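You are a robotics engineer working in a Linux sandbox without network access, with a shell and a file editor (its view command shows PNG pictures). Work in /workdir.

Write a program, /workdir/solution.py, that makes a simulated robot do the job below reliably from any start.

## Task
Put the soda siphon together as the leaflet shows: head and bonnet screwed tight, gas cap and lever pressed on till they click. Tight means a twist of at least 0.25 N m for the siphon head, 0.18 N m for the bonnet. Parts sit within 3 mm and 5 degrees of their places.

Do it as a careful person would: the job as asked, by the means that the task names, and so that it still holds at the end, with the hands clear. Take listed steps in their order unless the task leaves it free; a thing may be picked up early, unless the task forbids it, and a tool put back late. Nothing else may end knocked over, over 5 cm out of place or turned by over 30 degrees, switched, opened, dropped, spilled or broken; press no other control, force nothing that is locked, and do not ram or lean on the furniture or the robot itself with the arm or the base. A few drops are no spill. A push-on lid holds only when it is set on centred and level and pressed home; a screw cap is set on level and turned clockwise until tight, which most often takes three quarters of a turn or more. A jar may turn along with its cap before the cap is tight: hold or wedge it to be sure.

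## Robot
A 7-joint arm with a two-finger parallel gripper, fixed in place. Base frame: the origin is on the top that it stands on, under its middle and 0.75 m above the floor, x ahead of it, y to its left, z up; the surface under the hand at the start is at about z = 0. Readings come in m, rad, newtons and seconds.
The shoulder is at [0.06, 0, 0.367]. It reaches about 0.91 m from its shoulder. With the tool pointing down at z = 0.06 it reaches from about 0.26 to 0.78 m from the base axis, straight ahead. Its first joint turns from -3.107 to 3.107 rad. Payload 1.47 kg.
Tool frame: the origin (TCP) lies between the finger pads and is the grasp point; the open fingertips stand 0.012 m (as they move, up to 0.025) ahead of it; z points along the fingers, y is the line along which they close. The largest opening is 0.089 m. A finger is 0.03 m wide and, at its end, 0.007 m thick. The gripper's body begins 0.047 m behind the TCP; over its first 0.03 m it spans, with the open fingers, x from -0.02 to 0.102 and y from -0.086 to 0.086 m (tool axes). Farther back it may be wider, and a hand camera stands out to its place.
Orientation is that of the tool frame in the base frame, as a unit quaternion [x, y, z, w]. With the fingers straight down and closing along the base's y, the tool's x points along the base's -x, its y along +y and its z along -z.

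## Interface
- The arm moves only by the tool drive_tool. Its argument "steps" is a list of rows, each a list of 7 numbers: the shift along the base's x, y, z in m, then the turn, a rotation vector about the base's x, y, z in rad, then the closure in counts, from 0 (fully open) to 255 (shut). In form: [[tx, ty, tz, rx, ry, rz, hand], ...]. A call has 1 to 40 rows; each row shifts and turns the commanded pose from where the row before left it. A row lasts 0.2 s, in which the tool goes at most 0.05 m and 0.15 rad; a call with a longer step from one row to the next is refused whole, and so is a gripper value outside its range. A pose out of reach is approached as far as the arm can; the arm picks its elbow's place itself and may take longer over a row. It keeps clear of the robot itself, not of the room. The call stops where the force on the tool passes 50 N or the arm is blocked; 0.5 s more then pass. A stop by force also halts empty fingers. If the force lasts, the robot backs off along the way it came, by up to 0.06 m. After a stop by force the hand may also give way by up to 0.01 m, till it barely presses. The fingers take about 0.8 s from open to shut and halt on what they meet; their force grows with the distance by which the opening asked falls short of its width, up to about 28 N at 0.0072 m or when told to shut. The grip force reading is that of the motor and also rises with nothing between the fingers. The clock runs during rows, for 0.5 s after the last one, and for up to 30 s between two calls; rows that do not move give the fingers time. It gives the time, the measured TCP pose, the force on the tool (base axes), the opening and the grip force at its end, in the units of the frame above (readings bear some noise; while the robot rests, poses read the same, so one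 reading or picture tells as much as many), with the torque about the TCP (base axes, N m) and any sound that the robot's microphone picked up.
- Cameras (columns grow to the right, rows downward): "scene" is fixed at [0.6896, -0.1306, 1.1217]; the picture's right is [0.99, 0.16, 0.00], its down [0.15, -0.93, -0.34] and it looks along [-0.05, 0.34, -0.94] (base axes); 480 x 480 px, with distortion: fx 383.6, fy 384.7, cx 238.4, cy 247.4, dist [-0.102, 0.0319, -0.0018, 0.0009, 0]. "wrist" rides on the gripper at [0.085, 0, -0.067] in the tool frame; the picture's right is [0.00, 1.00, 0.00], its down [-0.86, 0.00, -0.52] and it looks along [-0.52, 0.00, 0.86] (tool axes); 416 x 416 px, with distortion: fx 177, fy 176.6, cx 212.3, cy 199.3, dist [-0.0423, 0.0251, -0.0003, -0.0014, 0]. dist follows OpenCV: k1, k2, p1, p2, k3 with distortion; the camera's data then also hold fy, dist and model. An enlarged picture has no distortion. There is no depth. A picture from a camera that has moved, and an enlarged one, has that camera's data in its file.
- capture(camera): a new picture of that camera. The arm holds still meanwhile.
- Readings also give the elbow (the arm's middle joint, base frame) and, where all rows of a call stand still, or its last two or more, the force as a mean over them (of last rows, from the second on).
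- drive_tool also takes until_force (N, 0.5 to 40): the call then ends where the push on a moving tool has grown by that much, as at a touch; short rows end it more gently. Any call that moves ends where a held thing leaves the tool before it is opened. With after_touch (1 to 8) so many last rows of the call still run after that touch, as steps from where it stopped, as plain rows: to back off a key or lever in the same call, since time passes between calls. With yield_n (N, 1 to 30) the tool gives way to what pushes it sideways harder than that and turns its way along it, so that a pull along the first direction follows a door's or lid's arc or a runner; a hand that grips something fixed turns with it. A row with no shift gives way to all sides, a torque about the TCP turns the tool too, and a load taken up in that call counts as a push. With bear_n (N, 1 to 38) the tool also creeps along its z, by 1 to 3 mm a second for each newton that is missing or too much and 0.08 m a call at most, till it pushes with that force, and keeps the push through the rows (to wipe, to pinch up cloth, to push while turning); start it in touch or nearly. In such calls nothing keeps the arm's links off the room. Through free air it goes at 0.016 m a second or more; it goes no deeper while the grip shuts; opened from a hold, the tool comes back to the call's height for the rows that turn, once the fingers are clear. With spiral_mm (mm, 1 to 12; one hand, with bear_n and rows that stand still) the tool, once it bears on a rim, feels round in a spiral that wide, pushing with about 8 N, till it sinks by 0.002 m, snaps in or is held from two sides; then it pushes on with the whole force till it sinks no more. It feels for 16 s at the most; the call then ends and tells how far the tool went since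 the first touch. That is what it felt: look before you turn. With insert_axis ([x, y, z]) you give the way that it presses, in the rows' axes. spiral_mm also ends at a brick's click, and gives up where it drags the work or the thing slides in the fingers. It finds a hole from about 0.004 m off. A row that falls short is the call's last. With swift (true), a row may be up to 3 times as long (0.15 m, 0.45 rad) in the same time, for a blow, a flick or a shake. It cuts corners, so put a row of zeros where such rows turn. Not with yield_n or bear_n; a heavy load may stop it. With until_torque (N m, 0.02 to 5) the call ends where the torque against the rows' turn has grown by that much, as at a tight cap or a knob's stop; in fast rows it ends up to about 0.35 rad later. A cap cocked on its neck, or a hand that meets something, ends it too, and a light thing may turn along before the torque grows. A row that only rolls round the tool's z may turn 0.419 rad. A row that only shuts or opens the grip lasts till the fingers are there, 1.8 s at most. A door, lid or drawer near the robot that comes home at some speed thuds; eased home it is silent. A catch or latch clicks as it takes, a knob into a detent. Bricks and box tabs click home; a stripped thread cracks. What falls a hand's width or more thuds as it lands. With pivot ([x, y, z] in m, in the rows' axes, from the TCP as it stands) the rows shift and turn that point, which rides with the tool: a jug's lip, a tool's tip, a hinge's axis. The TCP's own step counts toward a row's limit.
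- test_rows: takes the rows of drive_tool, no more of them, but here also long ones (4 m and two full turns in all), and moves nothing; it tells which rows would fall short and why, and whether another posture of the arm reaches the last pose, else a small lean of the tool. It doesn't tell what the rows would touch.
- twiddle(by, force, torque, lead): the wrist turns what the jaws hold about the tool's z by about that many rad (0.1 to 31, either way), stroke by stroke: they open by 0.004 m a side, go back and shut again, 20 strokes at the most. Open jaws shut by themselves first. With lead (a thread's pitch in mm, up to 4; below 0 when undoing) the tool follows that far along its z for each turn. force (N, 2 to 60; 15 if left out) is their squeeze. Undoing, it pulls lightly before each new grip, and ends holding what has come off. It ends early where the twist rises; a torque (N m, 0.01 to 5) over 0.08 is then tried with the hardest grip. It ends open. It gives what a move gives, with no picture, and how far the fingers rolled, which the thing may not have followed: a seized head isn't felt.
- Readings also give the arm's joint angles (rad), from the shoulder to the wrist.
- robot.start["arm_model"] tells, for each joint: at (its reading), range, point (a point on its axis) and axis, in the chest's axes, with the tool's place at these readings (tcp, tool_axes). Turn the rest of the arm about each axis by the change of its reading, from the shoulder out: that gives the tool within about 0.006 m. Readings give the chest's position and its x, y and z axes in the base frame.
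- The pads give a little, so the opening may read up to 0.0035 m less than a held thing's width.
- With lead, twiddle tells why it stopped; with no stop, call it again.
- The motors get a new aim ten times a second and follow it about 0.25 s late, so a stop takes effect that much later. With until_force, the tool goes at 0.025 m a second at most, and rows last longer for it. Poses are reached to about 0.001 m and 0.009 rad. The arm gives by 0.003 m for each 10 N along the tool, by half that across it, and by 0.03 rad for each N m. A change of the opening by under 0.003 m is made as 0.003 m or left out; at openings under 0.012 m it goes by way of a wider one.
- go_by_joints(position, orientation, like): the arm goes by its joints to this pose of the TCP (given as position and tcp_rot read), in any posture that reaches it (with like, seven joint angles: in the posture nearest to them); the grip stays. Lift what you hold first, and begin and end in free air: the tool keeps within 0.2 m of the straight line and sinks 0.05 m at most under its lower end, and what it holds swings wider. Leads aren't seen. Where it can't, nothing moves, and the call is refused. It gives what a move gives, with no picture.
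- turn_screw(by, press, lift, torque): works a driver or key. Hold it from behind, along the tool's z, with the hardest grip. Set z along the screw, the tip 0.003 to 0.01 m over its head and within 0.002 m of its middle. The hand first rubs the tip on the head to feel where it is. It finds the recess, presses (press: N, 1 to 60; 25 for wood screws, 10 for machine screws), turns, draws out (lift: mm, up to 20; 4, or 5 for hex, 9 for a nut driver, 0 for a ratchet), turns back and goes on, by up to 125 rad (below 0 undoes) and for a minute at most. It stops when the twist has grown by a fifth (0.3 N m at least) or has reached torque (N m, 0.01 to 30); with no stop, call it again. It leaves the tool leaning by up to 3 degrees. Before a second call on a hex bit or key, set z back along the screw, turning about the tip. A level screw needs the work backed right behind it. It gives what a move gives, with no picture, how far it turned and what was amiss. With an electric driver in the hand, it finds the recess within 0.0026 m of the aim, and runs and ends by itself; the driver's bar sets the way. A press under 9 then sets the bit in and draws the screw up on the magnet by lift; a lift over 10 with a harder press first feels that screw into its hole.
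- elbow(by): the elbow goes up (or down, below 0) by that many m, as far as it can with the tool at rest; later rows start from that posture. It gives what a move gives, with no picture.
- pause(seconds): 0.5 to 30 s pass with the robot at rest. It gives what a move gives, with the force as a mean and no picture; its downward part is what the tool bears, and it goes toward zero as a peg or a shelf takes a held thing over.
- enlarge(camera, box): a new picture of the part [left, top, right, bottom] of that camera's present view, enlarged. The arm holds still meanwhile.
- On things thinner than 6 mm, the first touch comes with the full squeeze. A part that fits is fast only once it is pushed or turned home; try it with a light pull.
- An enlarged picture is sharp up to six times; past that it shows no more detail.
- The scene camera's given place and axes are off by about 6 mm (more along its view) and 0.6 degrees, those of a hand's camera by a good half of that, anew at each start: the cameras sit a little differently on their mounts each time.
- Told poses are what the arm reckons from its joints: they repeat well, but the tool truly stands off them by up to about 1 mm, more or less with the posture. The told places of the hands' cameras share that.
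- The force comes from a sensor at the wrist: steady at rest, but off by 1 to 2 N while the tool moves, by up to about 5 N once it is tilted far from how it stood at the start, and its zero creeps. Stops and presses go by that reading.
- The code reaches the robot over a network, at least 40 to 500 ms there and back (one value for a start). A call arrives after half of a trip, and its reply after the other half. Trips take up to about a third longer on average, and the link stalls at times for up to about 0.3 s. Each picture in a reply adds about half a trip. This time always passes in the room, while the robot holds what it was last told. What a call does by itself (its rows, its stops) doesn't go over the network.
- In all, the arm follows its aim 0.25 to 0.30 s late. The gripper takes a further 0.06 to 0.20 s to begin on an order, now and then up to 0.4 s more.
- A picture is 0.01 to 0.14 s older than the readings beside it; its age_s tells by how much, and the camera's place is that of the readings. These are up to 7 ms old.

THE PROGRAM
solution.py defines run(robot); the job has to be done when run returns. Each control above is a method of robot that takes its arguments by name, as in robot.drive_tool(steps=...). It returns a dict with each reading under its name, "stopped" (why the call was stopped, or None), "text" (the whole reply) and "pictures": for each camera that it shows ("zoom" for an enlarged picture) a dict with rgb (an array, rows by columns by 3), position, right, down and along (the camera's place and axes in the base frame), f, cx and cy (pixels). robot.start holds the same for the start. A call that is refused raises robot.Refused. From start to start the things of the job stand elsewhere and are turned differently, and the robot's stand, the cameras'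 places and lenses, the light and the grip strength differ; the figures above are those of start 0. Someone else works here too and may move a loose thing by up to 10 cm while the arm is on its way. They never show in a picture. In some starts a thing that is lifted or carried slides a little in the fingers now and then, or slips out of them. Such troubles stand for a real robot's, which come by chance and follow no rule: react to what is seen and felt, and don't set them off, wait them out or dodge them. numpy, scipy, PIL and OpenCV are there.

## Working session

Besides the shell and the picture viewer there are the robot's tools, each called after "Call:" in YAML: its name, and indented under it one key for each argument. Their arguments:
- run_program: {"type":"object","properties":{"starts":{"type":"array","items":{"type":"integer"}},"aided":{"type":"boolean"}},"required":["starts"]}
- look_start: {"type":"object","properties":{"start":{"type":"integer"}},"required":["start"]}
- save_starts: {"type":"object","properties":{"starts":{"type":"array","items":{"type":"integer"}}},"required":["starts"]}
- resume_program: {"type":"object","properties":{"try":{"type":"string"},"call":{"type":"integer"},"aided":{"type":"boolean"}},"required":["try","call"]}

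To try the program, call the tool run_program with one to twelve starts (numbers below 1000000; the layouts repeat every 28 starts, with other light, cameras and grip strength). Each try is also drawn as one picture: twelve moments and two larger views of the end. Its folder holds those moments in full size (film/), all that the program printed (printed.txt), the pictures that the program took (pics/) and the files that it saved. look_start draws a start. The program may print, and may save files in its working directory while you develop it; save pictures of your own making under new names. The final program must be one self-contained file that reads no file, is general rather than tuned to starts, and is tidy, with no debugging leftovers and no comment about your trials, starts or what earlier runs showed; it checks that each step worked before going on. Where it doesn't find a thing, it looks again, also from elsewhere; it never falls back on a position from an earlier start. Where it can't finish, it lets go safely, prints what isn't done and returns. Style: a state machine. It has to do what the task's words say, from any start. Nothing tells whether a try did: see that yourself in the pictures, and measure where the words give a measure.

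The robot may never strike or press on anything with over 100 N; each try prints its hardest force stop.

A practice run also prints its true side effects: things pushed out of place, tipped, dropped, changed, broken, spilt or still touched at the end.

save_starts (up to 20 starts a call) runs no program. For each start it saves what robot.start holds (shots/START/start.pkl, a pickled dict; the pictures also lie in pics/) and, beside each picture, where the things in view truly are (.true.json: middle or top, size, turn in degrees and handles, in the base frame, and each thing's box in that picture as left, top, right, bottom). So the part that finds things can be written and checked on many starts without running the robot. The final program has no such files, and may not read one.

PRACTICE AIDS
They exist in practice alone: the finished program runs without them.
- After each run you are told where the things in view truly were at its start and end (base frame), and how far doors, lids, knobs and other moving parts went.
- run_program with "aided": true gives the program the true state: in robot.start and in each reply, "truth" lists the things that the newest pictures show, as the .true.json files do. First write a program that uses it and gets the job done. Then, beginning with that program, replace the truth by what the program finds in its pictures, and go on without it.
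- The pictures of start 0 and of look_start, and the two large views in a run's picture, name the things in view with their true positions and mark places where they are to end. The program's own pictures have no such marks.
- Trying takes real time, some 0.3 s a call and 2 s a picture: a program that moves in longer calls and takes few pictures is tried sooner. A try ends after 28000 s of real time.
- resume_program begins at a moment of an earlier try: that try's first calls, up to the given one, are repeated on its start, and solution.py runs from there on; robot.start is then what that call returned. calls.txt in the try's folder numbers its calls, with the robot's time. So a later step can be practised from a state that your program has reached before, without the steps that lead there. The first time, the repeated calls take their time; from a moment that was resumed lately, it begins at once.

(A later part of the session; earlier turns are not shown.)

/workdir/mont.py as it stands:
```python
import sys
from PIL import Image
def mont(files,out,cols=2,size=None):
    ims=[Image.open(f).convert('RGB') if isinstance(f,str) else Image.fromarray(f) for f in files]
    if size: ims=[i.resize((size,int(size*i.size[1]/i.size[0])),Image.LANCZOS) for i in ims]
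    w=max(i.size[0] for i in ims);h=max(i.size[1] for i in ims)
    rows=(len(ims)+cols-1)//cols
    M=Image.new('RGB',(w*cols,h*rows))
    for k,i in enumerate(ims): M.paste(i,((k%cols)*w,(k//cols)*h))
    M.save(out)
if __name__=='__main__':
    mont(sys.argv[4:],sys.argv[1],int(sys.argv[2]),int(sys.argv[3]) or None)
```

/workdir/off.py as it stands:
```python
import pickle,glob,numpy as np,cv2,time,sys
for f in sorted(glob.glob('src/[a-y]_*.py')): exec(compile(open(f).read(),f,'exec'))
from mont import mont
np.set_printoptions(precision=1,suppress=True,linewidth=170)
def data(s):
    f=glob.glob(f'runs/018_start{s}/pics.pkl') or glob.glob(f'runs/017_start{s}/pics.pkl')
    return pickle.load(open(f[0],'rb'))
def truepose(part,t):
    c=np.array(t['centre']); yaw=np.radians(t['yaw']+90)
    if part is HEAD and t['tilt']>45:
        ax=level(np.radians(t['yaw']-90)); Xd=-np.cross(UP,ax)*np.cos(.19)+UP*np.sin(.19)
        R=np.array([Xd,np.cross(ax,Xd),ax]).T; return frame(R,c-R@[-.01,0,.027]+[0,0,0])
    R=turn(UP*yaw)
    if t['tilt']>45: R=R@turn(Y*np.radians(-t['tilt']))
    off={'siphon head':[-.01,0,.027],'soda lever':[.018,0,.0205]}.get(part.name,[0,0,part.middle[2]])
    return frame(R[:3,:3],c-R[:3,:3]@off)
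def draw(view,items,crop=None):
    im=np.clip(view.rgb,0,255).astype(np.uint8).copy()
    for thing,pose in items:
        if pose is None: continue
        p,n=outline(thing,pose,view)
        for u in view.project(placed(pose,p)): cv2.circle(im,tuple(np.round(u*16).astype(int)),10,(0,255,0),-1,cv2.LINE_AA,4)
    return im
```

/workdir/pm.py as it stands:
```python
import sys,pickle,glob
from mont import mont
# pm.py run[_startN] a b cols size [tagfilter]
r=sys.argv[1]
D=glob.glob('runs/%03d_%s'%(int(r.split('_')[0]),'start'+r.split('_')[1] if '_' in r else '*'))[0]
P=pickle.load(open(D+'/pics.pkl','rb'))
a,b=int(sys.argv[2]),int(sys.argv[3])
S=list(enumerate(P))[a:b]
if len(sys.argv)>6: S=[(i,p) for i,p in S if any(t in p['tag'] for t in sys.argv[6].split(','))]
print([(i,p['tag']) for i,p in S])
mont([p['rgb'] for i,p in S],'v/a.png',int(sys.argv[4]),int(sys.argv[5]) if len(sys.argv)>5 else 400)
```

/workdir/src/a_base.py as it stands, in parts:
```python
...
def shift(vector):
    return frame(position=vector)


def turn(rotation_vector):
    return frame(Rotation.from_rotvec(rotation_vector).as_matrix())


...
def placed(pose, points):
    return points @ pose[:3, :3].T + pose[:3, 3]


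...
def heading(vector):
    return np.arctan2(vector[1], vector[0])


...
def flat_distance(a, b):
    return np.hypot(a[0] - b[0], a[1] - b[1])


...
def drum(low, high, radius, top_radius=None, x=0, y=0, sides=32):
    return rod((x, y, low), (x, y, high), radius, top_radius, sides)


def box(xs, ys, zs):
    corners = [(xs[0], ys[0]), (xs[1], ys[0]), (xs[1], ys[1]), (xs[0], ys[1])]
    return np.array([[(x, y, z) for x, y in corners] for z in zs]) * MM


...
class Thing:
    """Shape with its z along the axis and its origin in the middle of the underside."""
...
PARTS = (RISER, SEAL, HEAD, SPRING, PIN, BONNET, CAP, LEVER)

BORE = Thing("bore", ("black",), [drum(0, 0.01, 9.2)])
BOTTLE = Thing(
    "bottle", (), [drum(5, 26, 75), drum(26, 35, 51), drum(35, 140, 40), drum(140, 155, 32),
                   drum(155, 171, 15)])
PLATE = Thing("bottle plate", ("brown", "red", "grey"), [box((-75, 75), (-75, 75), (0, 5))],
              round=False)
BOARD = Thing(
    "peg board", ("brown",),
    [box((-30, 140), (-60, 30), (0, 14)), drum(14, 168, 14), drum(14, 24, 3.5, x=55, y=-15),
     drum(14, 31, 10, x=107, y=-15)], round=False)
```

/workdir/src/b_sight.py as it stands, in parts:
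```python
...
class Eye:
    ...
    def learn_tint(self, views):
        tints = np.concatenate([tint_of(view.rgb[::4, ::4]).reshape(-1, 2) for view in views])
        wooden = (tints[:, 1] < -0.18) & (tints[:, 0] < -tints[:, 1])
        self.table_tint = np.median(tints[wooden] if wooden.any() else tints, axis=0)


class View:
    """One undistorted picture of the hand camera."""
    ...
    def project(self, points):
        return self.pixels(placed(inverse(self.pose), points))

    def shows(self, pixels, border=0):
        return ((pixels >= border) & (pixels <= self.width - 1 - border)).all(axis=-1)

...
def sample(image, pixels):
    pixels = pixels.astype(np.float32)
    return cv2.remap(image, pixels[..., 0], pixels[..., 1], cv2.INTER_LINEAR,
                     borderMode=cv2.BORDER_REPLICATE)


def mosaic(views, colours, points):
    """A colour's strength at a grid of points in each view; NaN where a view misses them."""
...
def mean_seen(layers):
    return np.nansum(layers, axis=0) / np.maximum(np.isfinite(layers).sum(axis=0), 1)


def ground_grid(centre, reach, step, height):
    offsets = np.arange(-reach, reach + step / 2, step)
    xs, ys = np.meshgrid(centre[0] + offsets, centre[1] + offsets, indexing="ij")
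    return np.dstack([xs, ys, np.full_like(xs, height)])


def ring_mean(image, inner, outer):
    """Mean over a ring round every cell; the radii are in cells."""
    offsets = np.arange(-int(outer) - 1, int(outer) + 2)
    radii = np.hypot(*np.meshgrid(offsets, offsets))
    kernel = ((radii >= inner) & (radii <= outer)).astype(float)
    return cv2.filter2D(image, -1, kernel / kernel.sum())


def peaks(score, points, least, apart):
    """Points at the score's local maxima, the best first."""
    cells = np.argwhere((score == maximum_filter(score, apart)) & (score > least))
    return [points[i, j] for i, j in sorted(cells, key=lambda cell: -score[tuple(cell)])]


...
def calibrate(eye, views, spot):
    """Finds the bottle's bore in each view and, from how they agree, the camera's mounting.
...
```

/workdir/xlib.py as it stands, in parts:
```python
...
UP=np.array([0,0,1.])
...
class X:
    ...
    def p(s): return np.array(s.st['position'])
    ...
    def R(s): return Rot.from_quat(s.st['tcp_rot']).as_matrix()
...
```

View /workdir/start0/pics/000_scene.png

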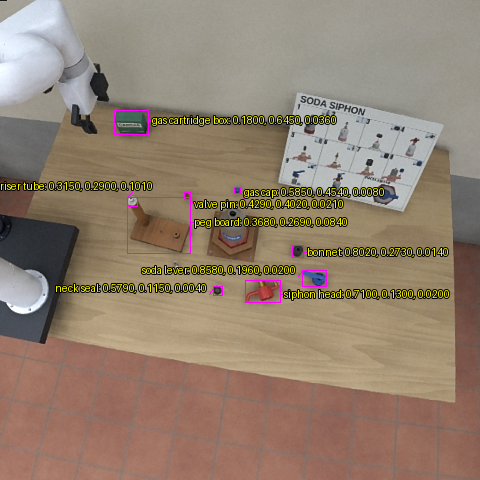

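```bash
cd /workdir && cat e15.py && cat shots/0/pics/*scene*.true.json | head -c 3500; ls shots/0 shots/0/pics; python3 pm.py 18_0 0 14 5 300
```

```text
SH=np.array([.06,0,0])
def az(p): return np.arctan2(p[1],p[0]-.06)
def vpose(p,heading,tilt=0): return np.array(p,float),toolR(heading,tilt)
def ikq(x,p,R):
    a=az(p); tw=wrap(-(np.arctan2(R[1,0],R[0,0])-a))
    return x.arm.ik(p,R,[a,0.2,0,1.6,0,1.0,tw])
def jg(x,p,R):
    q=ikq(x,np.array(p),R)
    if q is None: print('no ik',p); return False
    try: x.note(x.r.go_by_joints(position=list(map(float,p)),orientation=list(map(float,Rot.from_matrix(R).as_quat())),like=list(map(float,q))))
    except x.r.Refused as e: print('refused',p,e); return False
    return True
def tile(x,box,tag,cam='wrist'):
    z=x.note(x.r.enlarge(camera=cam,box=box))['pictures']['zoom']; x.keep(z,tag)
def clampr(P,lo,hi):
    d=np.array(P[:2])-SH[:2]; r=np.linalg.norm(d); return SH[:2]+d/r*np.clip(r,lo,hi)
def run(robot):
    x=X(robot); x.arm=Arm(robot.start)
    for a in (-.5,.5):
        jg(x,SH+rz(a)@[.32,0,.45],toolR(a-.4*a,.2))
        tile(x,[58,10,358,310],'over')
    G={.2516:[.6,.295,0],.1796:[.6,.245,0],.2684:[.49,-.08,0],.4506:[.6,.245,0]}
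    B=np.array(x.truth['siphon bottle']['centre'] if 'siphon bottle' in x.truth else G[robot.start['position'][0]]); B[2]=.171; a=az(B)
    for k in range(4):
        jg(x,[*clampr(B,.3,.58),.42],toolR(a+np.pi/4+k*np.pi/2))
        for b in ([0,70,160,230],[128,70,288,230],[256,70,416,230]): tile(x,b,'survey')
        tile(x,[0,0,416,416],'wide')
        x.zoom(B,.04,tag='neck')
    for k in range(4):
        jg(x,[*B[:2],.23],toolR(a+np.pi/4+(3-k)*np.pi/2)); x.zoom(B,.035,tag='neck')
    jg(x,[*clampr(B,.3,.58),.32],toolR(a+np.pi/4))
    for n in ['riser tube','neck seal','siphon head','valve spring','valve pin','bonnet','gas cap','soda lever']:
        if n not in x.truth: print('unseen',n); continue
        P=np.array(x.truth[n]['centre']); h=np.arctan2(P[1]-B[1],P[0]-B[0])+np.pi/2
        if n=='riser tube': P[2]=.175
        for k in range(2):
            hh=h+k*np.pi
            if abs(wrap(hh-az(P)))<.15: hh+=.3
            if jg(x,[*clampr(P,.29,.63),.31],toolR(hh)): x.zoom(P,.075 if n in('siphon head','soda lever') else .04,tag=n)
    if robot.start['position'][0] in(.4481,.3172):
        for n,t in list(x.truth.items()):
            if n not in('leaflet','gas cartridge box'): x.zoom(t['centre'],max(t['size'])*.6,'scene','side '+n)
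        for h,w in ((0,0),(0,255),(np.pi/2,0),(np.pi/2,128),(np.pi/2,255)):
            c=robot.start['pictures']['scene']['position']; p=np.array([.4,0,.33]); d=p-c
            jg(x,p,toolR(np.arctan2(d[1],d[0])+np.pi/2-h)); x.grip(w); x.zoom(p+[0,0,.1],.17,'scene','hand')
        x.zoom([0.05,0,.15],.3,'scene','stand')
    x.save()
{"time_s": 0.0, "things": [{"name": "riser tube", "centre": [0.315, 0.29, 0.101], "size": [0.026, 0.026, 0.166], "yaw": -7.0, "tilt": 0, "foot_top_z": [0.018, 0.184], "box": [127, 197, 137, 206]}, {"name": "neck seal", "centre": [0.579, 0.115, 0.004], "size": [0.026, 0.026, 0.008], "yaw": 138.0, "tilt": 0, "foot_top_z": [0.0, 0.008], "box": [213, 286, 222, 295]}, {"name": "valve spring", "centre": [0.441, 0.172, 0.011], "size": [0.012, 0.012, 0.022], "yaw": -113.0, "tilt": 0, "foot_top_z": [0.0, 0.022]}, {"name": "valve pin", "centre": [0.429, 0.402, 0.021], "size": [0.016, 0.016, 0.042], "yaw": 144.0, "tilt": 0, "foot_top_z": [0.0, 0.042], "box": [184, 192, 190, 199]}, {"name": "siphon head", "centre": [0.71, 0.13, 0.02], "size": [0.044, 0.11, 0.054], "yaw": -153.0, "tilt": 90, "foot_top_z": [-0.012, 0.052], "box": [245, 280, 280, 302]}, {"name": "bonnet", "centre": [0.802, 0.273, 0.014], "size": [0.031, 0.031, 0.027], "yaw": -157.0, "tilt": 0, "foot_top_z": [0.0, 0.027], "box": [292, 245, 303, 257]}, {"name": "gas cap", "centre": [0.585, 0.454, 0.008], "size": [0.018, 0.018, 0.015], "yaw": -168.0, "tilt": 0, "foot_top_z": [0.0, 0.015], "box": [234, 187, 240, 193]}, {"name": "soda lever", "centre": [0.858, 0.196, 0.02], "size": [0.039, 0.075, 0.041], "yaw": 85.0, "tilt": 0, "foot_top_z": [0.0, 0.041], "box": [302, 270, 326, 286]}, {"name": "peg board", "centre": [0.368, 0.269, 0.084], "size": [0.17, 0.09, 0.168], "yaw": -7.0, "tilt": 0, "foot_top_z":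 [0.0, 0.168], "box": [127, 197, 190, 253]}, {"name": "gas cartridge box", "centre": [0.18, 0.645, 0.036], "size": [0.095, 0.042, 0.072], "yaw": 6.0, "tilt": 0, "foot_top_z": [0.0, 0.072], "box": [114, 110, 148, 134]}]}shots/0:
pics
start.pkl

shots/0/pics:
000_scene.json
000_scene.png
000_scene.true.json
000_wrist.json
000_wrist.png
000_wrist.true.json
[(0, 'over'), (1, 'over'), (2, 'survey'), (3, 'survey'), (4, 'survey'), (5, 'wide'), (6, 'neck'), (7, 'survey'), (8, 'survey'), (9, 'survey'), (10, 'wide'), (11, 'neck'), (12, 'survey'), (13, 'survey')]
```

View /workdir/v/a.png

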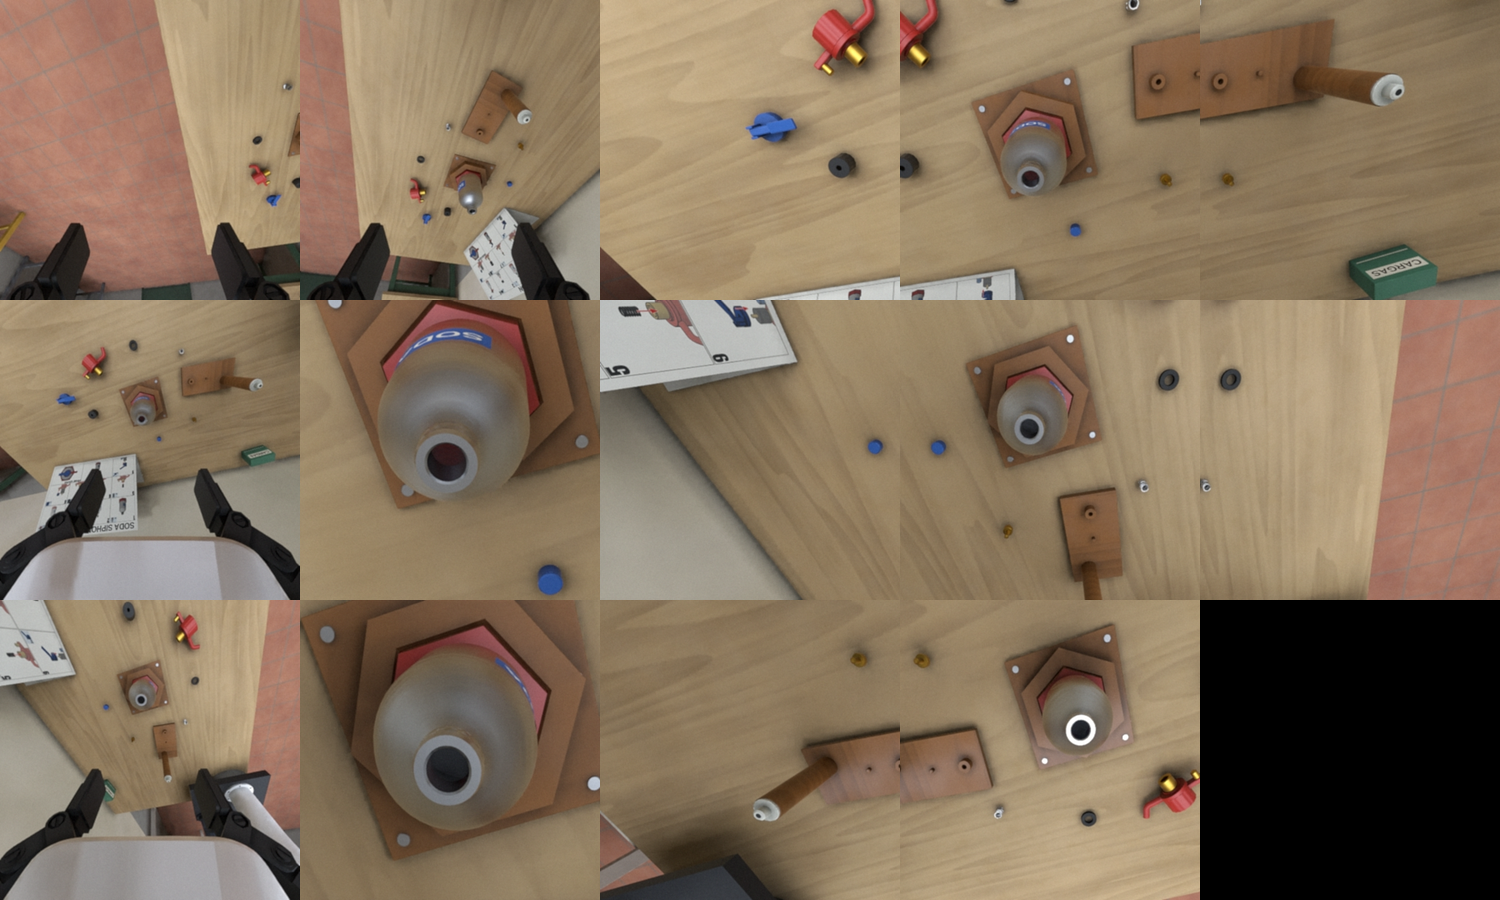

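```bash
cd /workdir && python3 -c "
from mont import mont
mont([f'shots/{s}/pics/000_scene.png' for s in range(20)],'v/b.png',5,330)"
```

```text
(no output)
```

View /workdir/v/b.png

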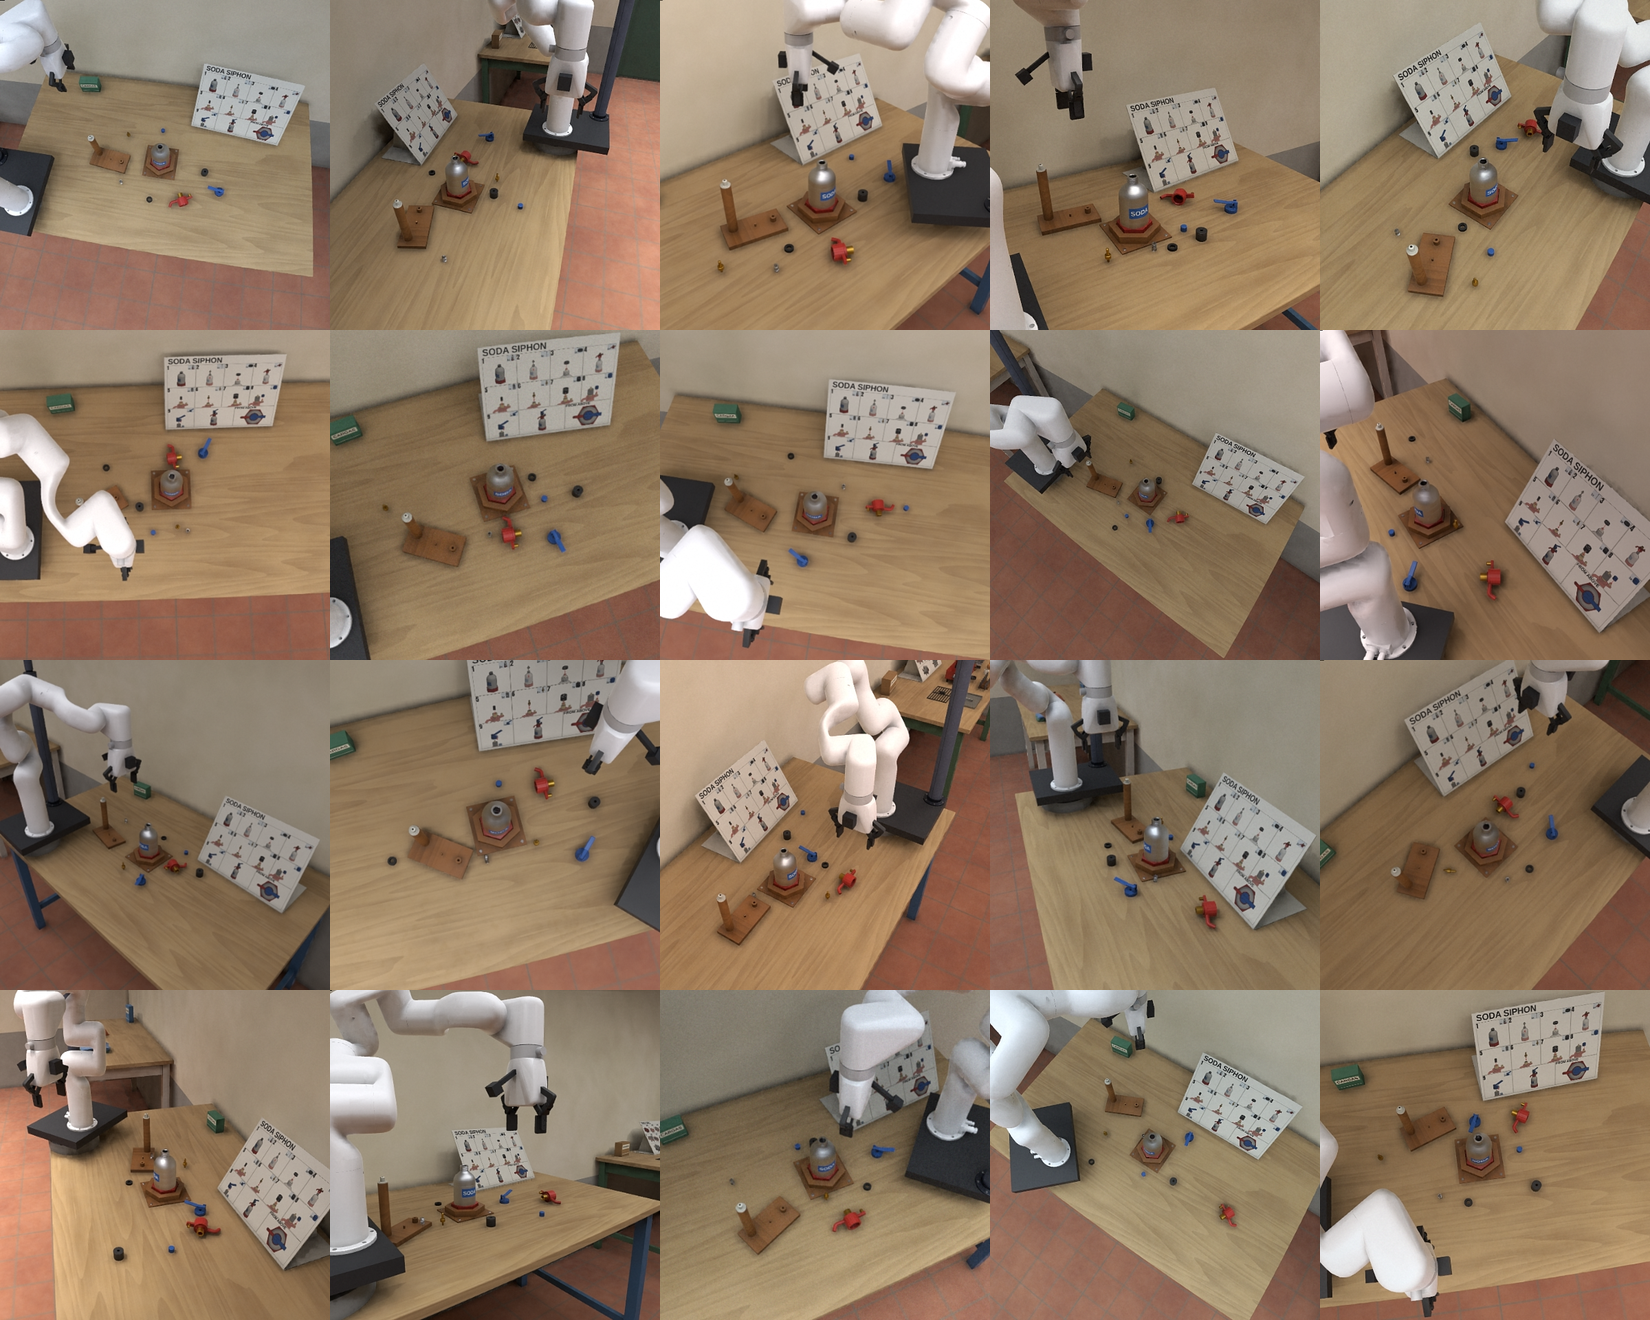

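```bash
cd /workdir && cat > t3.py <<'EOF'
from off import *
def bottle_spots(views):
    step = 5 * MM
    ground = ground_grid((0.5, 0), 0.55, step, 0.015)
    plate = mean_seen(mosaic(views, ("brown", "red"), ground))
    table = mean_seen(mosaic(views, ("table",), ground))
    body = np.mean([mean_seen(mosaic(views, ("grey",), ground + UP * height)) for height in (0.09, 0.12, 0.15)], axis=0)
    score = ring_mean(plate, 9, 14) * ring_mean(table, 22, 27) * ring_mean(body, 0, 4)
    return score,ground
for s in range(20):
    P=data(s); eye=Eye(); T=P[-1]['truth']
    V=lambda tag:[View(p,eye) for p in P if p['tag']==tag]
    eye.learn_tint(V('over'))
    B=np.array([*T['siphon bottle']['centre'][:2],0])
    sc,g=bottle_spots(V('over'))
    pk=peaks(sc,g,.005,15)[:3]
    v=sorted(sc[(sc==maximum_filter(sc,15))])[::-1][:3]
    print(s,len(V('over')),B[:2]*1000,(pk[0]-B)[:2]*1000,np.round(v,3)*100)
EOF
python3 t3.py
```

```text
0 2 [600. 295.] [ 0. -5.] [62.4 25.1 16. ]
1 1 [ 450. -295.] [-5.  0.] [55.4 13.3  8.1]
2 1 [385. 110.] [-5. -5.] [60.8 32.  26.2]
3 2 [450. 295.] [-5. -5.] [58.4 18.  15.1]
4 1 [ 350. -295.] [680.  45.] [32.5 31.7 21.1]
5 1 [600. 195.] [-5.  0.] [56.6 25.7 25.6]
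6 2 [600. 245.] [-10.   0.] [57.3 19.7 18. ]
7 1 [500. 195.] [ -5. -10.] [67.7 23.8 17.9]
8 1 [550. 195.] [-15.  -5.] [62.5 23.1 23.1]
9 1 [456.  39.] [-6. -4.] [66.2 34.7 30.4]
10 1 [450. 295.] [ -5. -10.] [60.7 25.7 23.6]
11 2 [527. 180.] [-7.  0.] [62.9 11.2 11.2]
12 2 [ 500. -145.] [-5.  5.] [60.7 17.9 10.3]
13 2 [550. 195.] [0. 0.] [54.9 15.4 14.6]
14 2 [ 450. -295.] [-10.  10.] [62.7 11.6  9. ]
15 2 [ 527. -109.] [-7.  4.] [56.1 12.7  8.8]
16 2 [500. 245.] [-10.   5.] [63.5 15.9 11.4]
17 2 [385. 251.] [-5. -6.] [62.3 11.4  6. ]
18 2 [456. -39.] [-11.  -1.] [63.2 18.8 17.1]
19 2 [600. 245.] [ 0. -5.] [59.  19.2 14.6]
```

```bash
cd /workdir && cat > t4.py <<'EOF'
from off import *
import sys
ims=[]
for s in map(int,sys.argv[1:]):
    P=data(s); eye=Eye(); T=P[-1]['truth']
    V=lambda tag:[View(p,eye) for p in P if p['tag']==tag]
    eye.learn_tint(V('over'))
    B=np.array([*T['siphon bottle']['centre'][:2],0])
    bore=calibrate(eye,V('neck'),B+[.004,-.003,.170])
    g=ground_grid(B,.5,.002,0)
    S=V('survey')
    L=mosaic(S,('table',),g)
    seen=np.isfinite(L).sum(0)
    rgb=[]
    for v in S:
        px=v.project(g); rgb.append(np.where(v.shows(px)[...,None],sample(v.rgb,px),np.nan))
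    import warnings; warnings.simplefilter('ignore')
    im=np.nan_to_num(np.nanmedian(rgb,axis=0)).astype(np.uint8)
    m=np.dstack([np.nan_to_num(np.nanmax(L,0))*255,mean_seen(L)*255,np.minimum(seen,4)*60]).astype(np.uint8)
    for I in (im,m):
        I=np.ascontiguousarray(I)
        c=lambda p:(int((p[1]-B[1]+.5)/.002),int((p[0]-B[0]+.5)/.002))
        for x in (.1,.15): cv2.line(I,c((x,-.15)),c((x,.15)),(0,255,0),1)
        ims.append(I)
mont(ims,'v/a.png',4,400)
EOF
python3 t4.py 9 2 18 0 11 14
```

```text
(no output)
```

View /workdir/v/a.png

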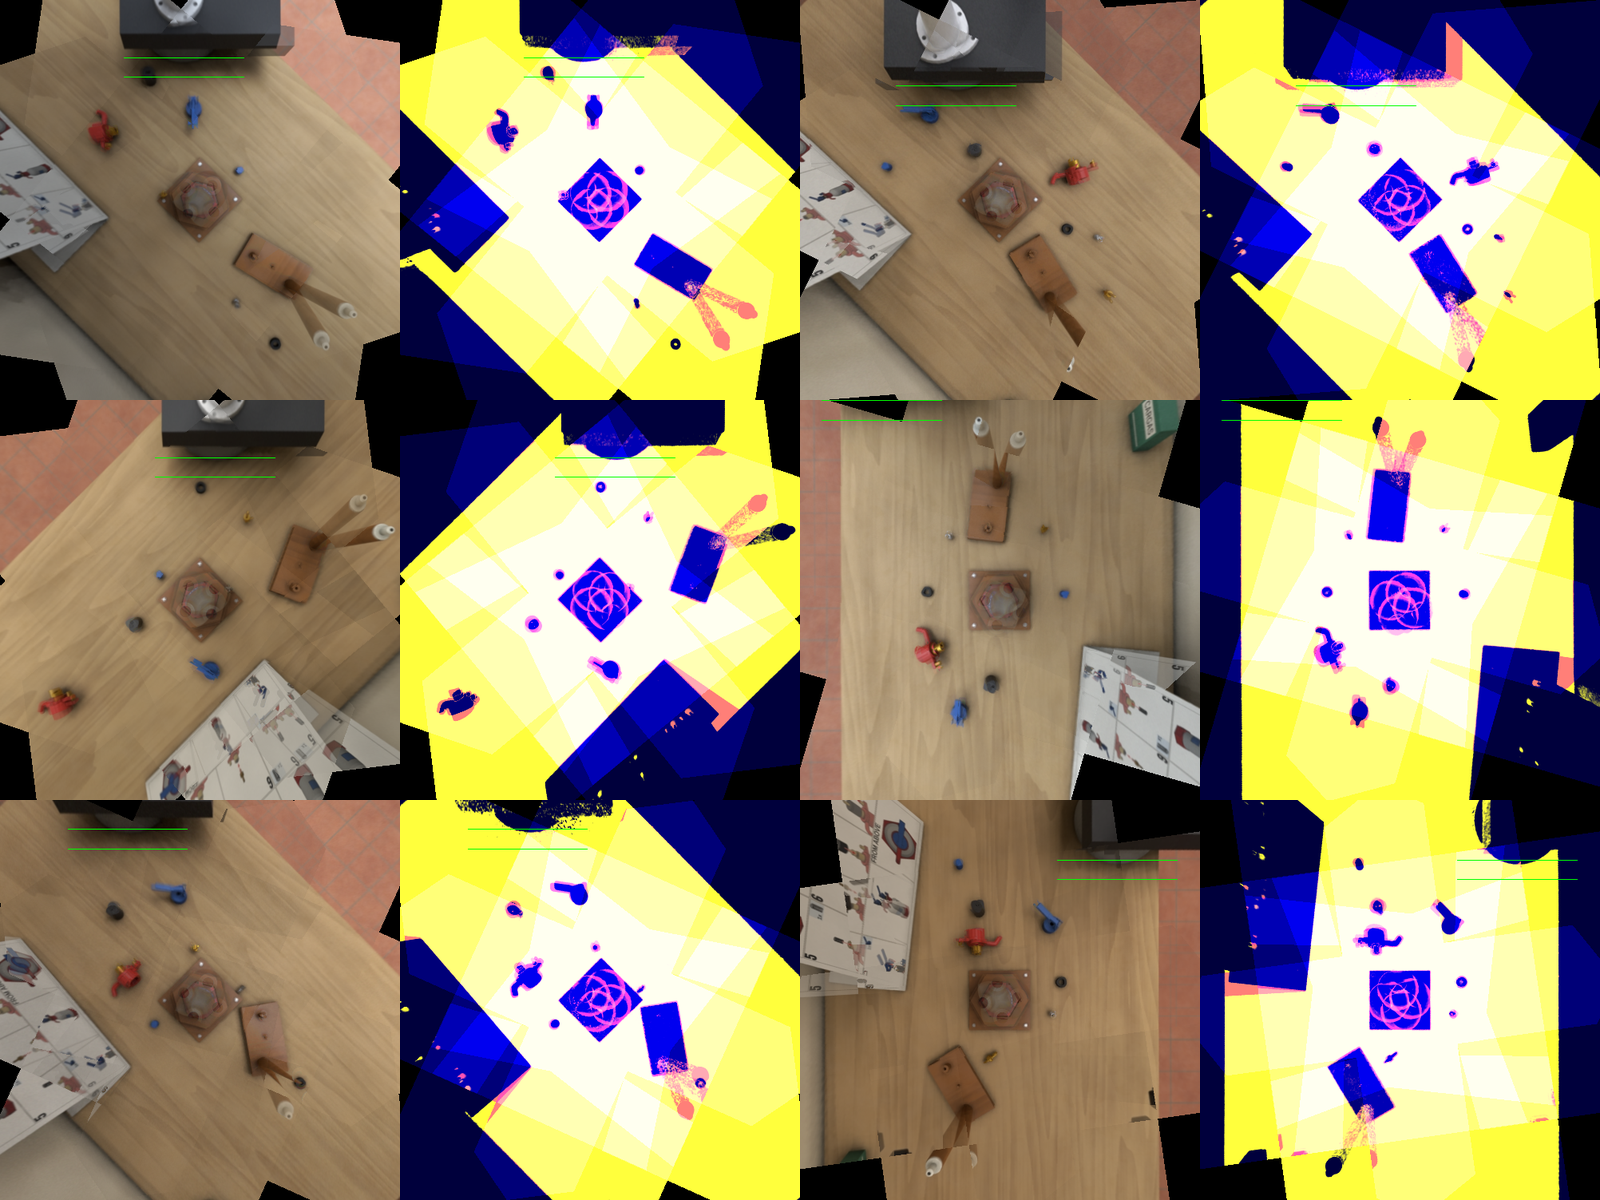

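```bash
cd /workdir && cat > t5.py <<'EOF'
from off import *
import sys
ims=[]
for s in (9,2,18):
    P=data(s); eye=Eye(); T=P[-1]['truth']
    V=lambda tag:[View(p,eye) for p in P if p['tag']==tag]
    eye.learn_tint(V('over'))
    B=np.array([*T['siphon bottle']['centre'][:2],0])
    bore=calibrate(eye,V('neck'),B+[.004,-.003,.170])
    S=[v for v in V('survey')+V('wide') if v.shows(v.project(np.array([.12,0,.1])),20)]
    for v in S[:4]:
        im=np.clip(v.rgb*1.8,0,255).astype(np.uint8).copy()
        b=box((-120,125),(-160,160),(60,100))
        for i in range(4):
            for a,c in ((b[0,i],b[0,(i+1)%4]),(b[1,i],b[1,(i+1)%4]),(b[0,i],b[1,i])):
                cv2.line(im,tuple(v.project(a).astype(int)),tuple(v.project(c).astype(int)),(0,255,0),1)
        ims.append(im)
mont(ims,'v/a.png',4,400)
EOF
python3 t5.py
```

```text
(no output)
```

View /workdir/v/a.png

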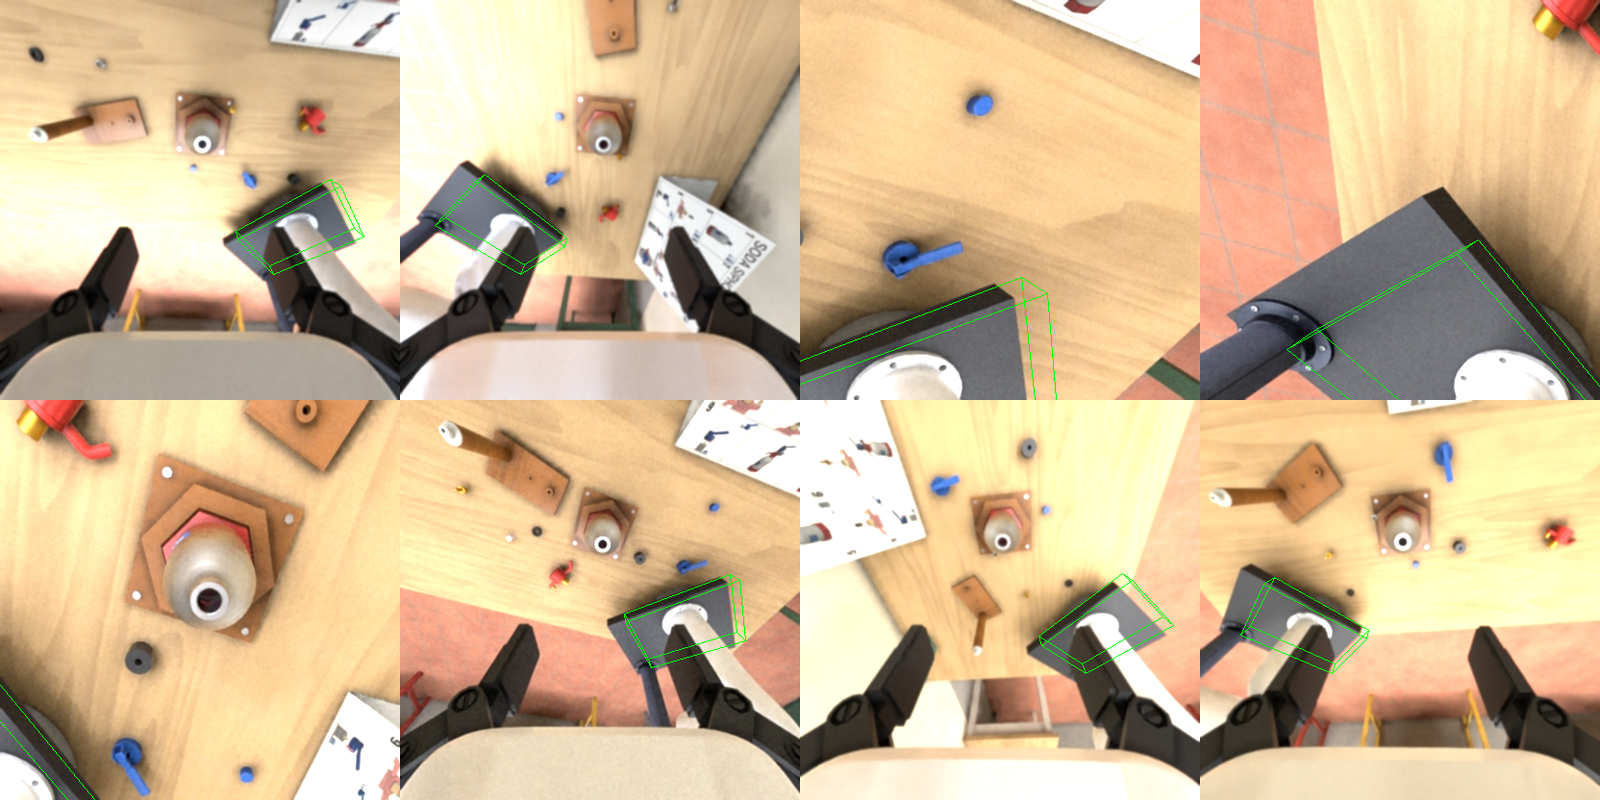

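```bash
cd /workdir
python3 - <<'EOF'
import re
s=open('src/a_base.py').read()
i=s.index('BORE = Thing')
s=s[:i]+'''BORE = Thing("bore", ("black",), [drum(0, 0.01, 9.2)])
BOTTLE = Thing(
    "bottle", ("brown", "red", "grey"),
    [box((-75, 75), (-75, 75), (0, 5)), drum(5, 26, 75, sides=6), drum(26, 35, 51, sides=6),
     drum(35, 125, 40), drum(125, 140, 40, 33), drum(140, 152, 33, 15), drum(152, 171, 15)])
BOARD = Thing(
    "peg board", ("brown",),
    [box((-30, 140), (-60, 30), (0, 14)), drum(14, 168, 14), drum(14, 24, 3.5, x=55, y=-15),
     drum(14, 31, 10, x=107, y=-15)])
STAND = Thing(
    "robot's stand", (), [box((-160, 128), (-140, 230), (0, 102)), drum(102, 450, 68, x=60)])
'''
open('src/a_base.py','w').write(s)
EOF
cat > t6.py <<'EOF'
from off import *
ims=[]
for s in (0,3,11,15):
    P=data(s); eye=Eye(); T=P[-1]['truth']
    V=lambda tag:[View(p,eye) for p in P if p['tag']==tag]
    eye.learn_tint(V('over'))
    B=np.array([*T['siphon bottle']['centre'][:2],0])
    bore=calibrate(eye,V('neck'),B+[.004,-.003,.170])
    t=T['peg board']; R=turn(UP*np.radians(t['yaw'])); bp=shift(np.array([*t['centre'][:2],0]))@R@shift((-.055,.015,0))
    bo=shift(B)@turn(UP*np.radians(T['siphon bottle']['yaw']))
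    print(s,T['siphon bottle'])
    S=V('survey')
    for thing,pose in((BOTTLE,bo),(BOARD,bp)):
        c=placed(pose,thing.middle*[1,1,0.3])
        v=min(S,key=lambda v:np.abs(v.project(c)-v.width/2).max())
        ims.append(draw(v,[(thing,pose)]))
mont(ims,'v/a.png',4,448)
for s in range(20):
    T=data(s)[-1]['truth']; B=np.array(T['siphon bottle']['centre']); R=turn(UP*-np.radians(T['siphon bottle']['yaw']))
    print(s,'head r%.2f az%.0f axis%.0f'%(np.hypot(T['siphon head']['centre'][0]-.06,T['siphon head']['centre'][1]),np.degrees(heading(np.array(T['siphon head']['centre'])-[.06,0,0])),(T['siphon head']['yaw']-90)%360),[(n[-4:],(placed(R,np.array(t['centre'])-B)[:2]*1000).round().tolist(),t['foot_top_z'][0],t['tilt']) for n,t in T.items() if n in [p.name for p in PARTS[1:]] and (flat_distance(t['centre'],B)<.11 or t['foot_top_z'][0]>.002 or (t['tilt']>1 and 'head' not in n))])
EOF
python3 t6.py
```

```text
0 {'name': 'siphon bottle', 'centre': [0.6, 0.295, 0.088], 'size': [0.084, 0.097, 0.166], 'yaw': 0.0, 'tilt': 0, 'foot_top_z': [0.005, 0.171]}
3 {'name': 'siphon bottle', 'centre': [0.45, 0.295, 0.088], 'size': [0.084, 0.097, 0.166], 'yaw': 0.0, 'tilt': 0, 'foot_top_z': [0.005, 0.171]}
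11 {'name': 'siphon bottle', 'centre': [0.527, 0.18, 0.088], 'size': [0.084, 0.097, 0.166], 'yaw': -135.0, 'tilt': 0, 'foot_top_z': [0.005, 0.171]}
15 {'name': 'siphon bottle', 'centre': [0.527, -0.109, 0.088], 'size': [0.084, 0.097, 0.166], 'yaw': -45.0, 'tilt': 0, 'foot_top_z': [0.005, 0.171]}
0 head r0.66 az11 axis117 []
1 head r0.40 az-58 axis353 []
2 head r0.38 az48 axis198 []
3 head r0.69 az33 axis43 [('ring', [6.0, -98.0], 0.0, 0)]
4 head r0.33 az-98 axis26 []
5 head r0.64 az30 axis9 []
6 head r0.54 az12 axis353 []
7 head r0.71 az20 axis282 []
8 head r0.71 az15 axis133 [('nnet', [0.0, 101.0], 0.0, 0)]
9 head r0.29 az-40 axis101 [(' pin', [71.0, 52.0], 0.005, 0)]
10 head r0.62 az30 axis336 []
11 head r0.41 az-0 axis224 [('ring', [-51.0, -92.0], -0.002, 90)]
12 head r0.34 az6 axis264 []
13 head r0.81 az17 axis256 [('ring', [85.0, -35.0], 0.0, 0)]
14 head r0.43 az-54 axis2 [(' pin', [-141.0, 22.0], -0.002, 90)]
15 head r0.72 az-19 axis293 [('ring', [-214.0, 1.0], 0.014, 0)]
16 head r0.78 az10 axis175 [('ring', [-184.0, -49.0], 0.014, 0)]
17 head r0.43 az63 axis315 [(' pin', [-29.0, -93.0], 0.0, 0)]
18 head r0.75 az-31 axis199 [('ring', [-70.0, 29.0], 0.005, 0)]
19 head r0.78 az28 axis148 []
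```

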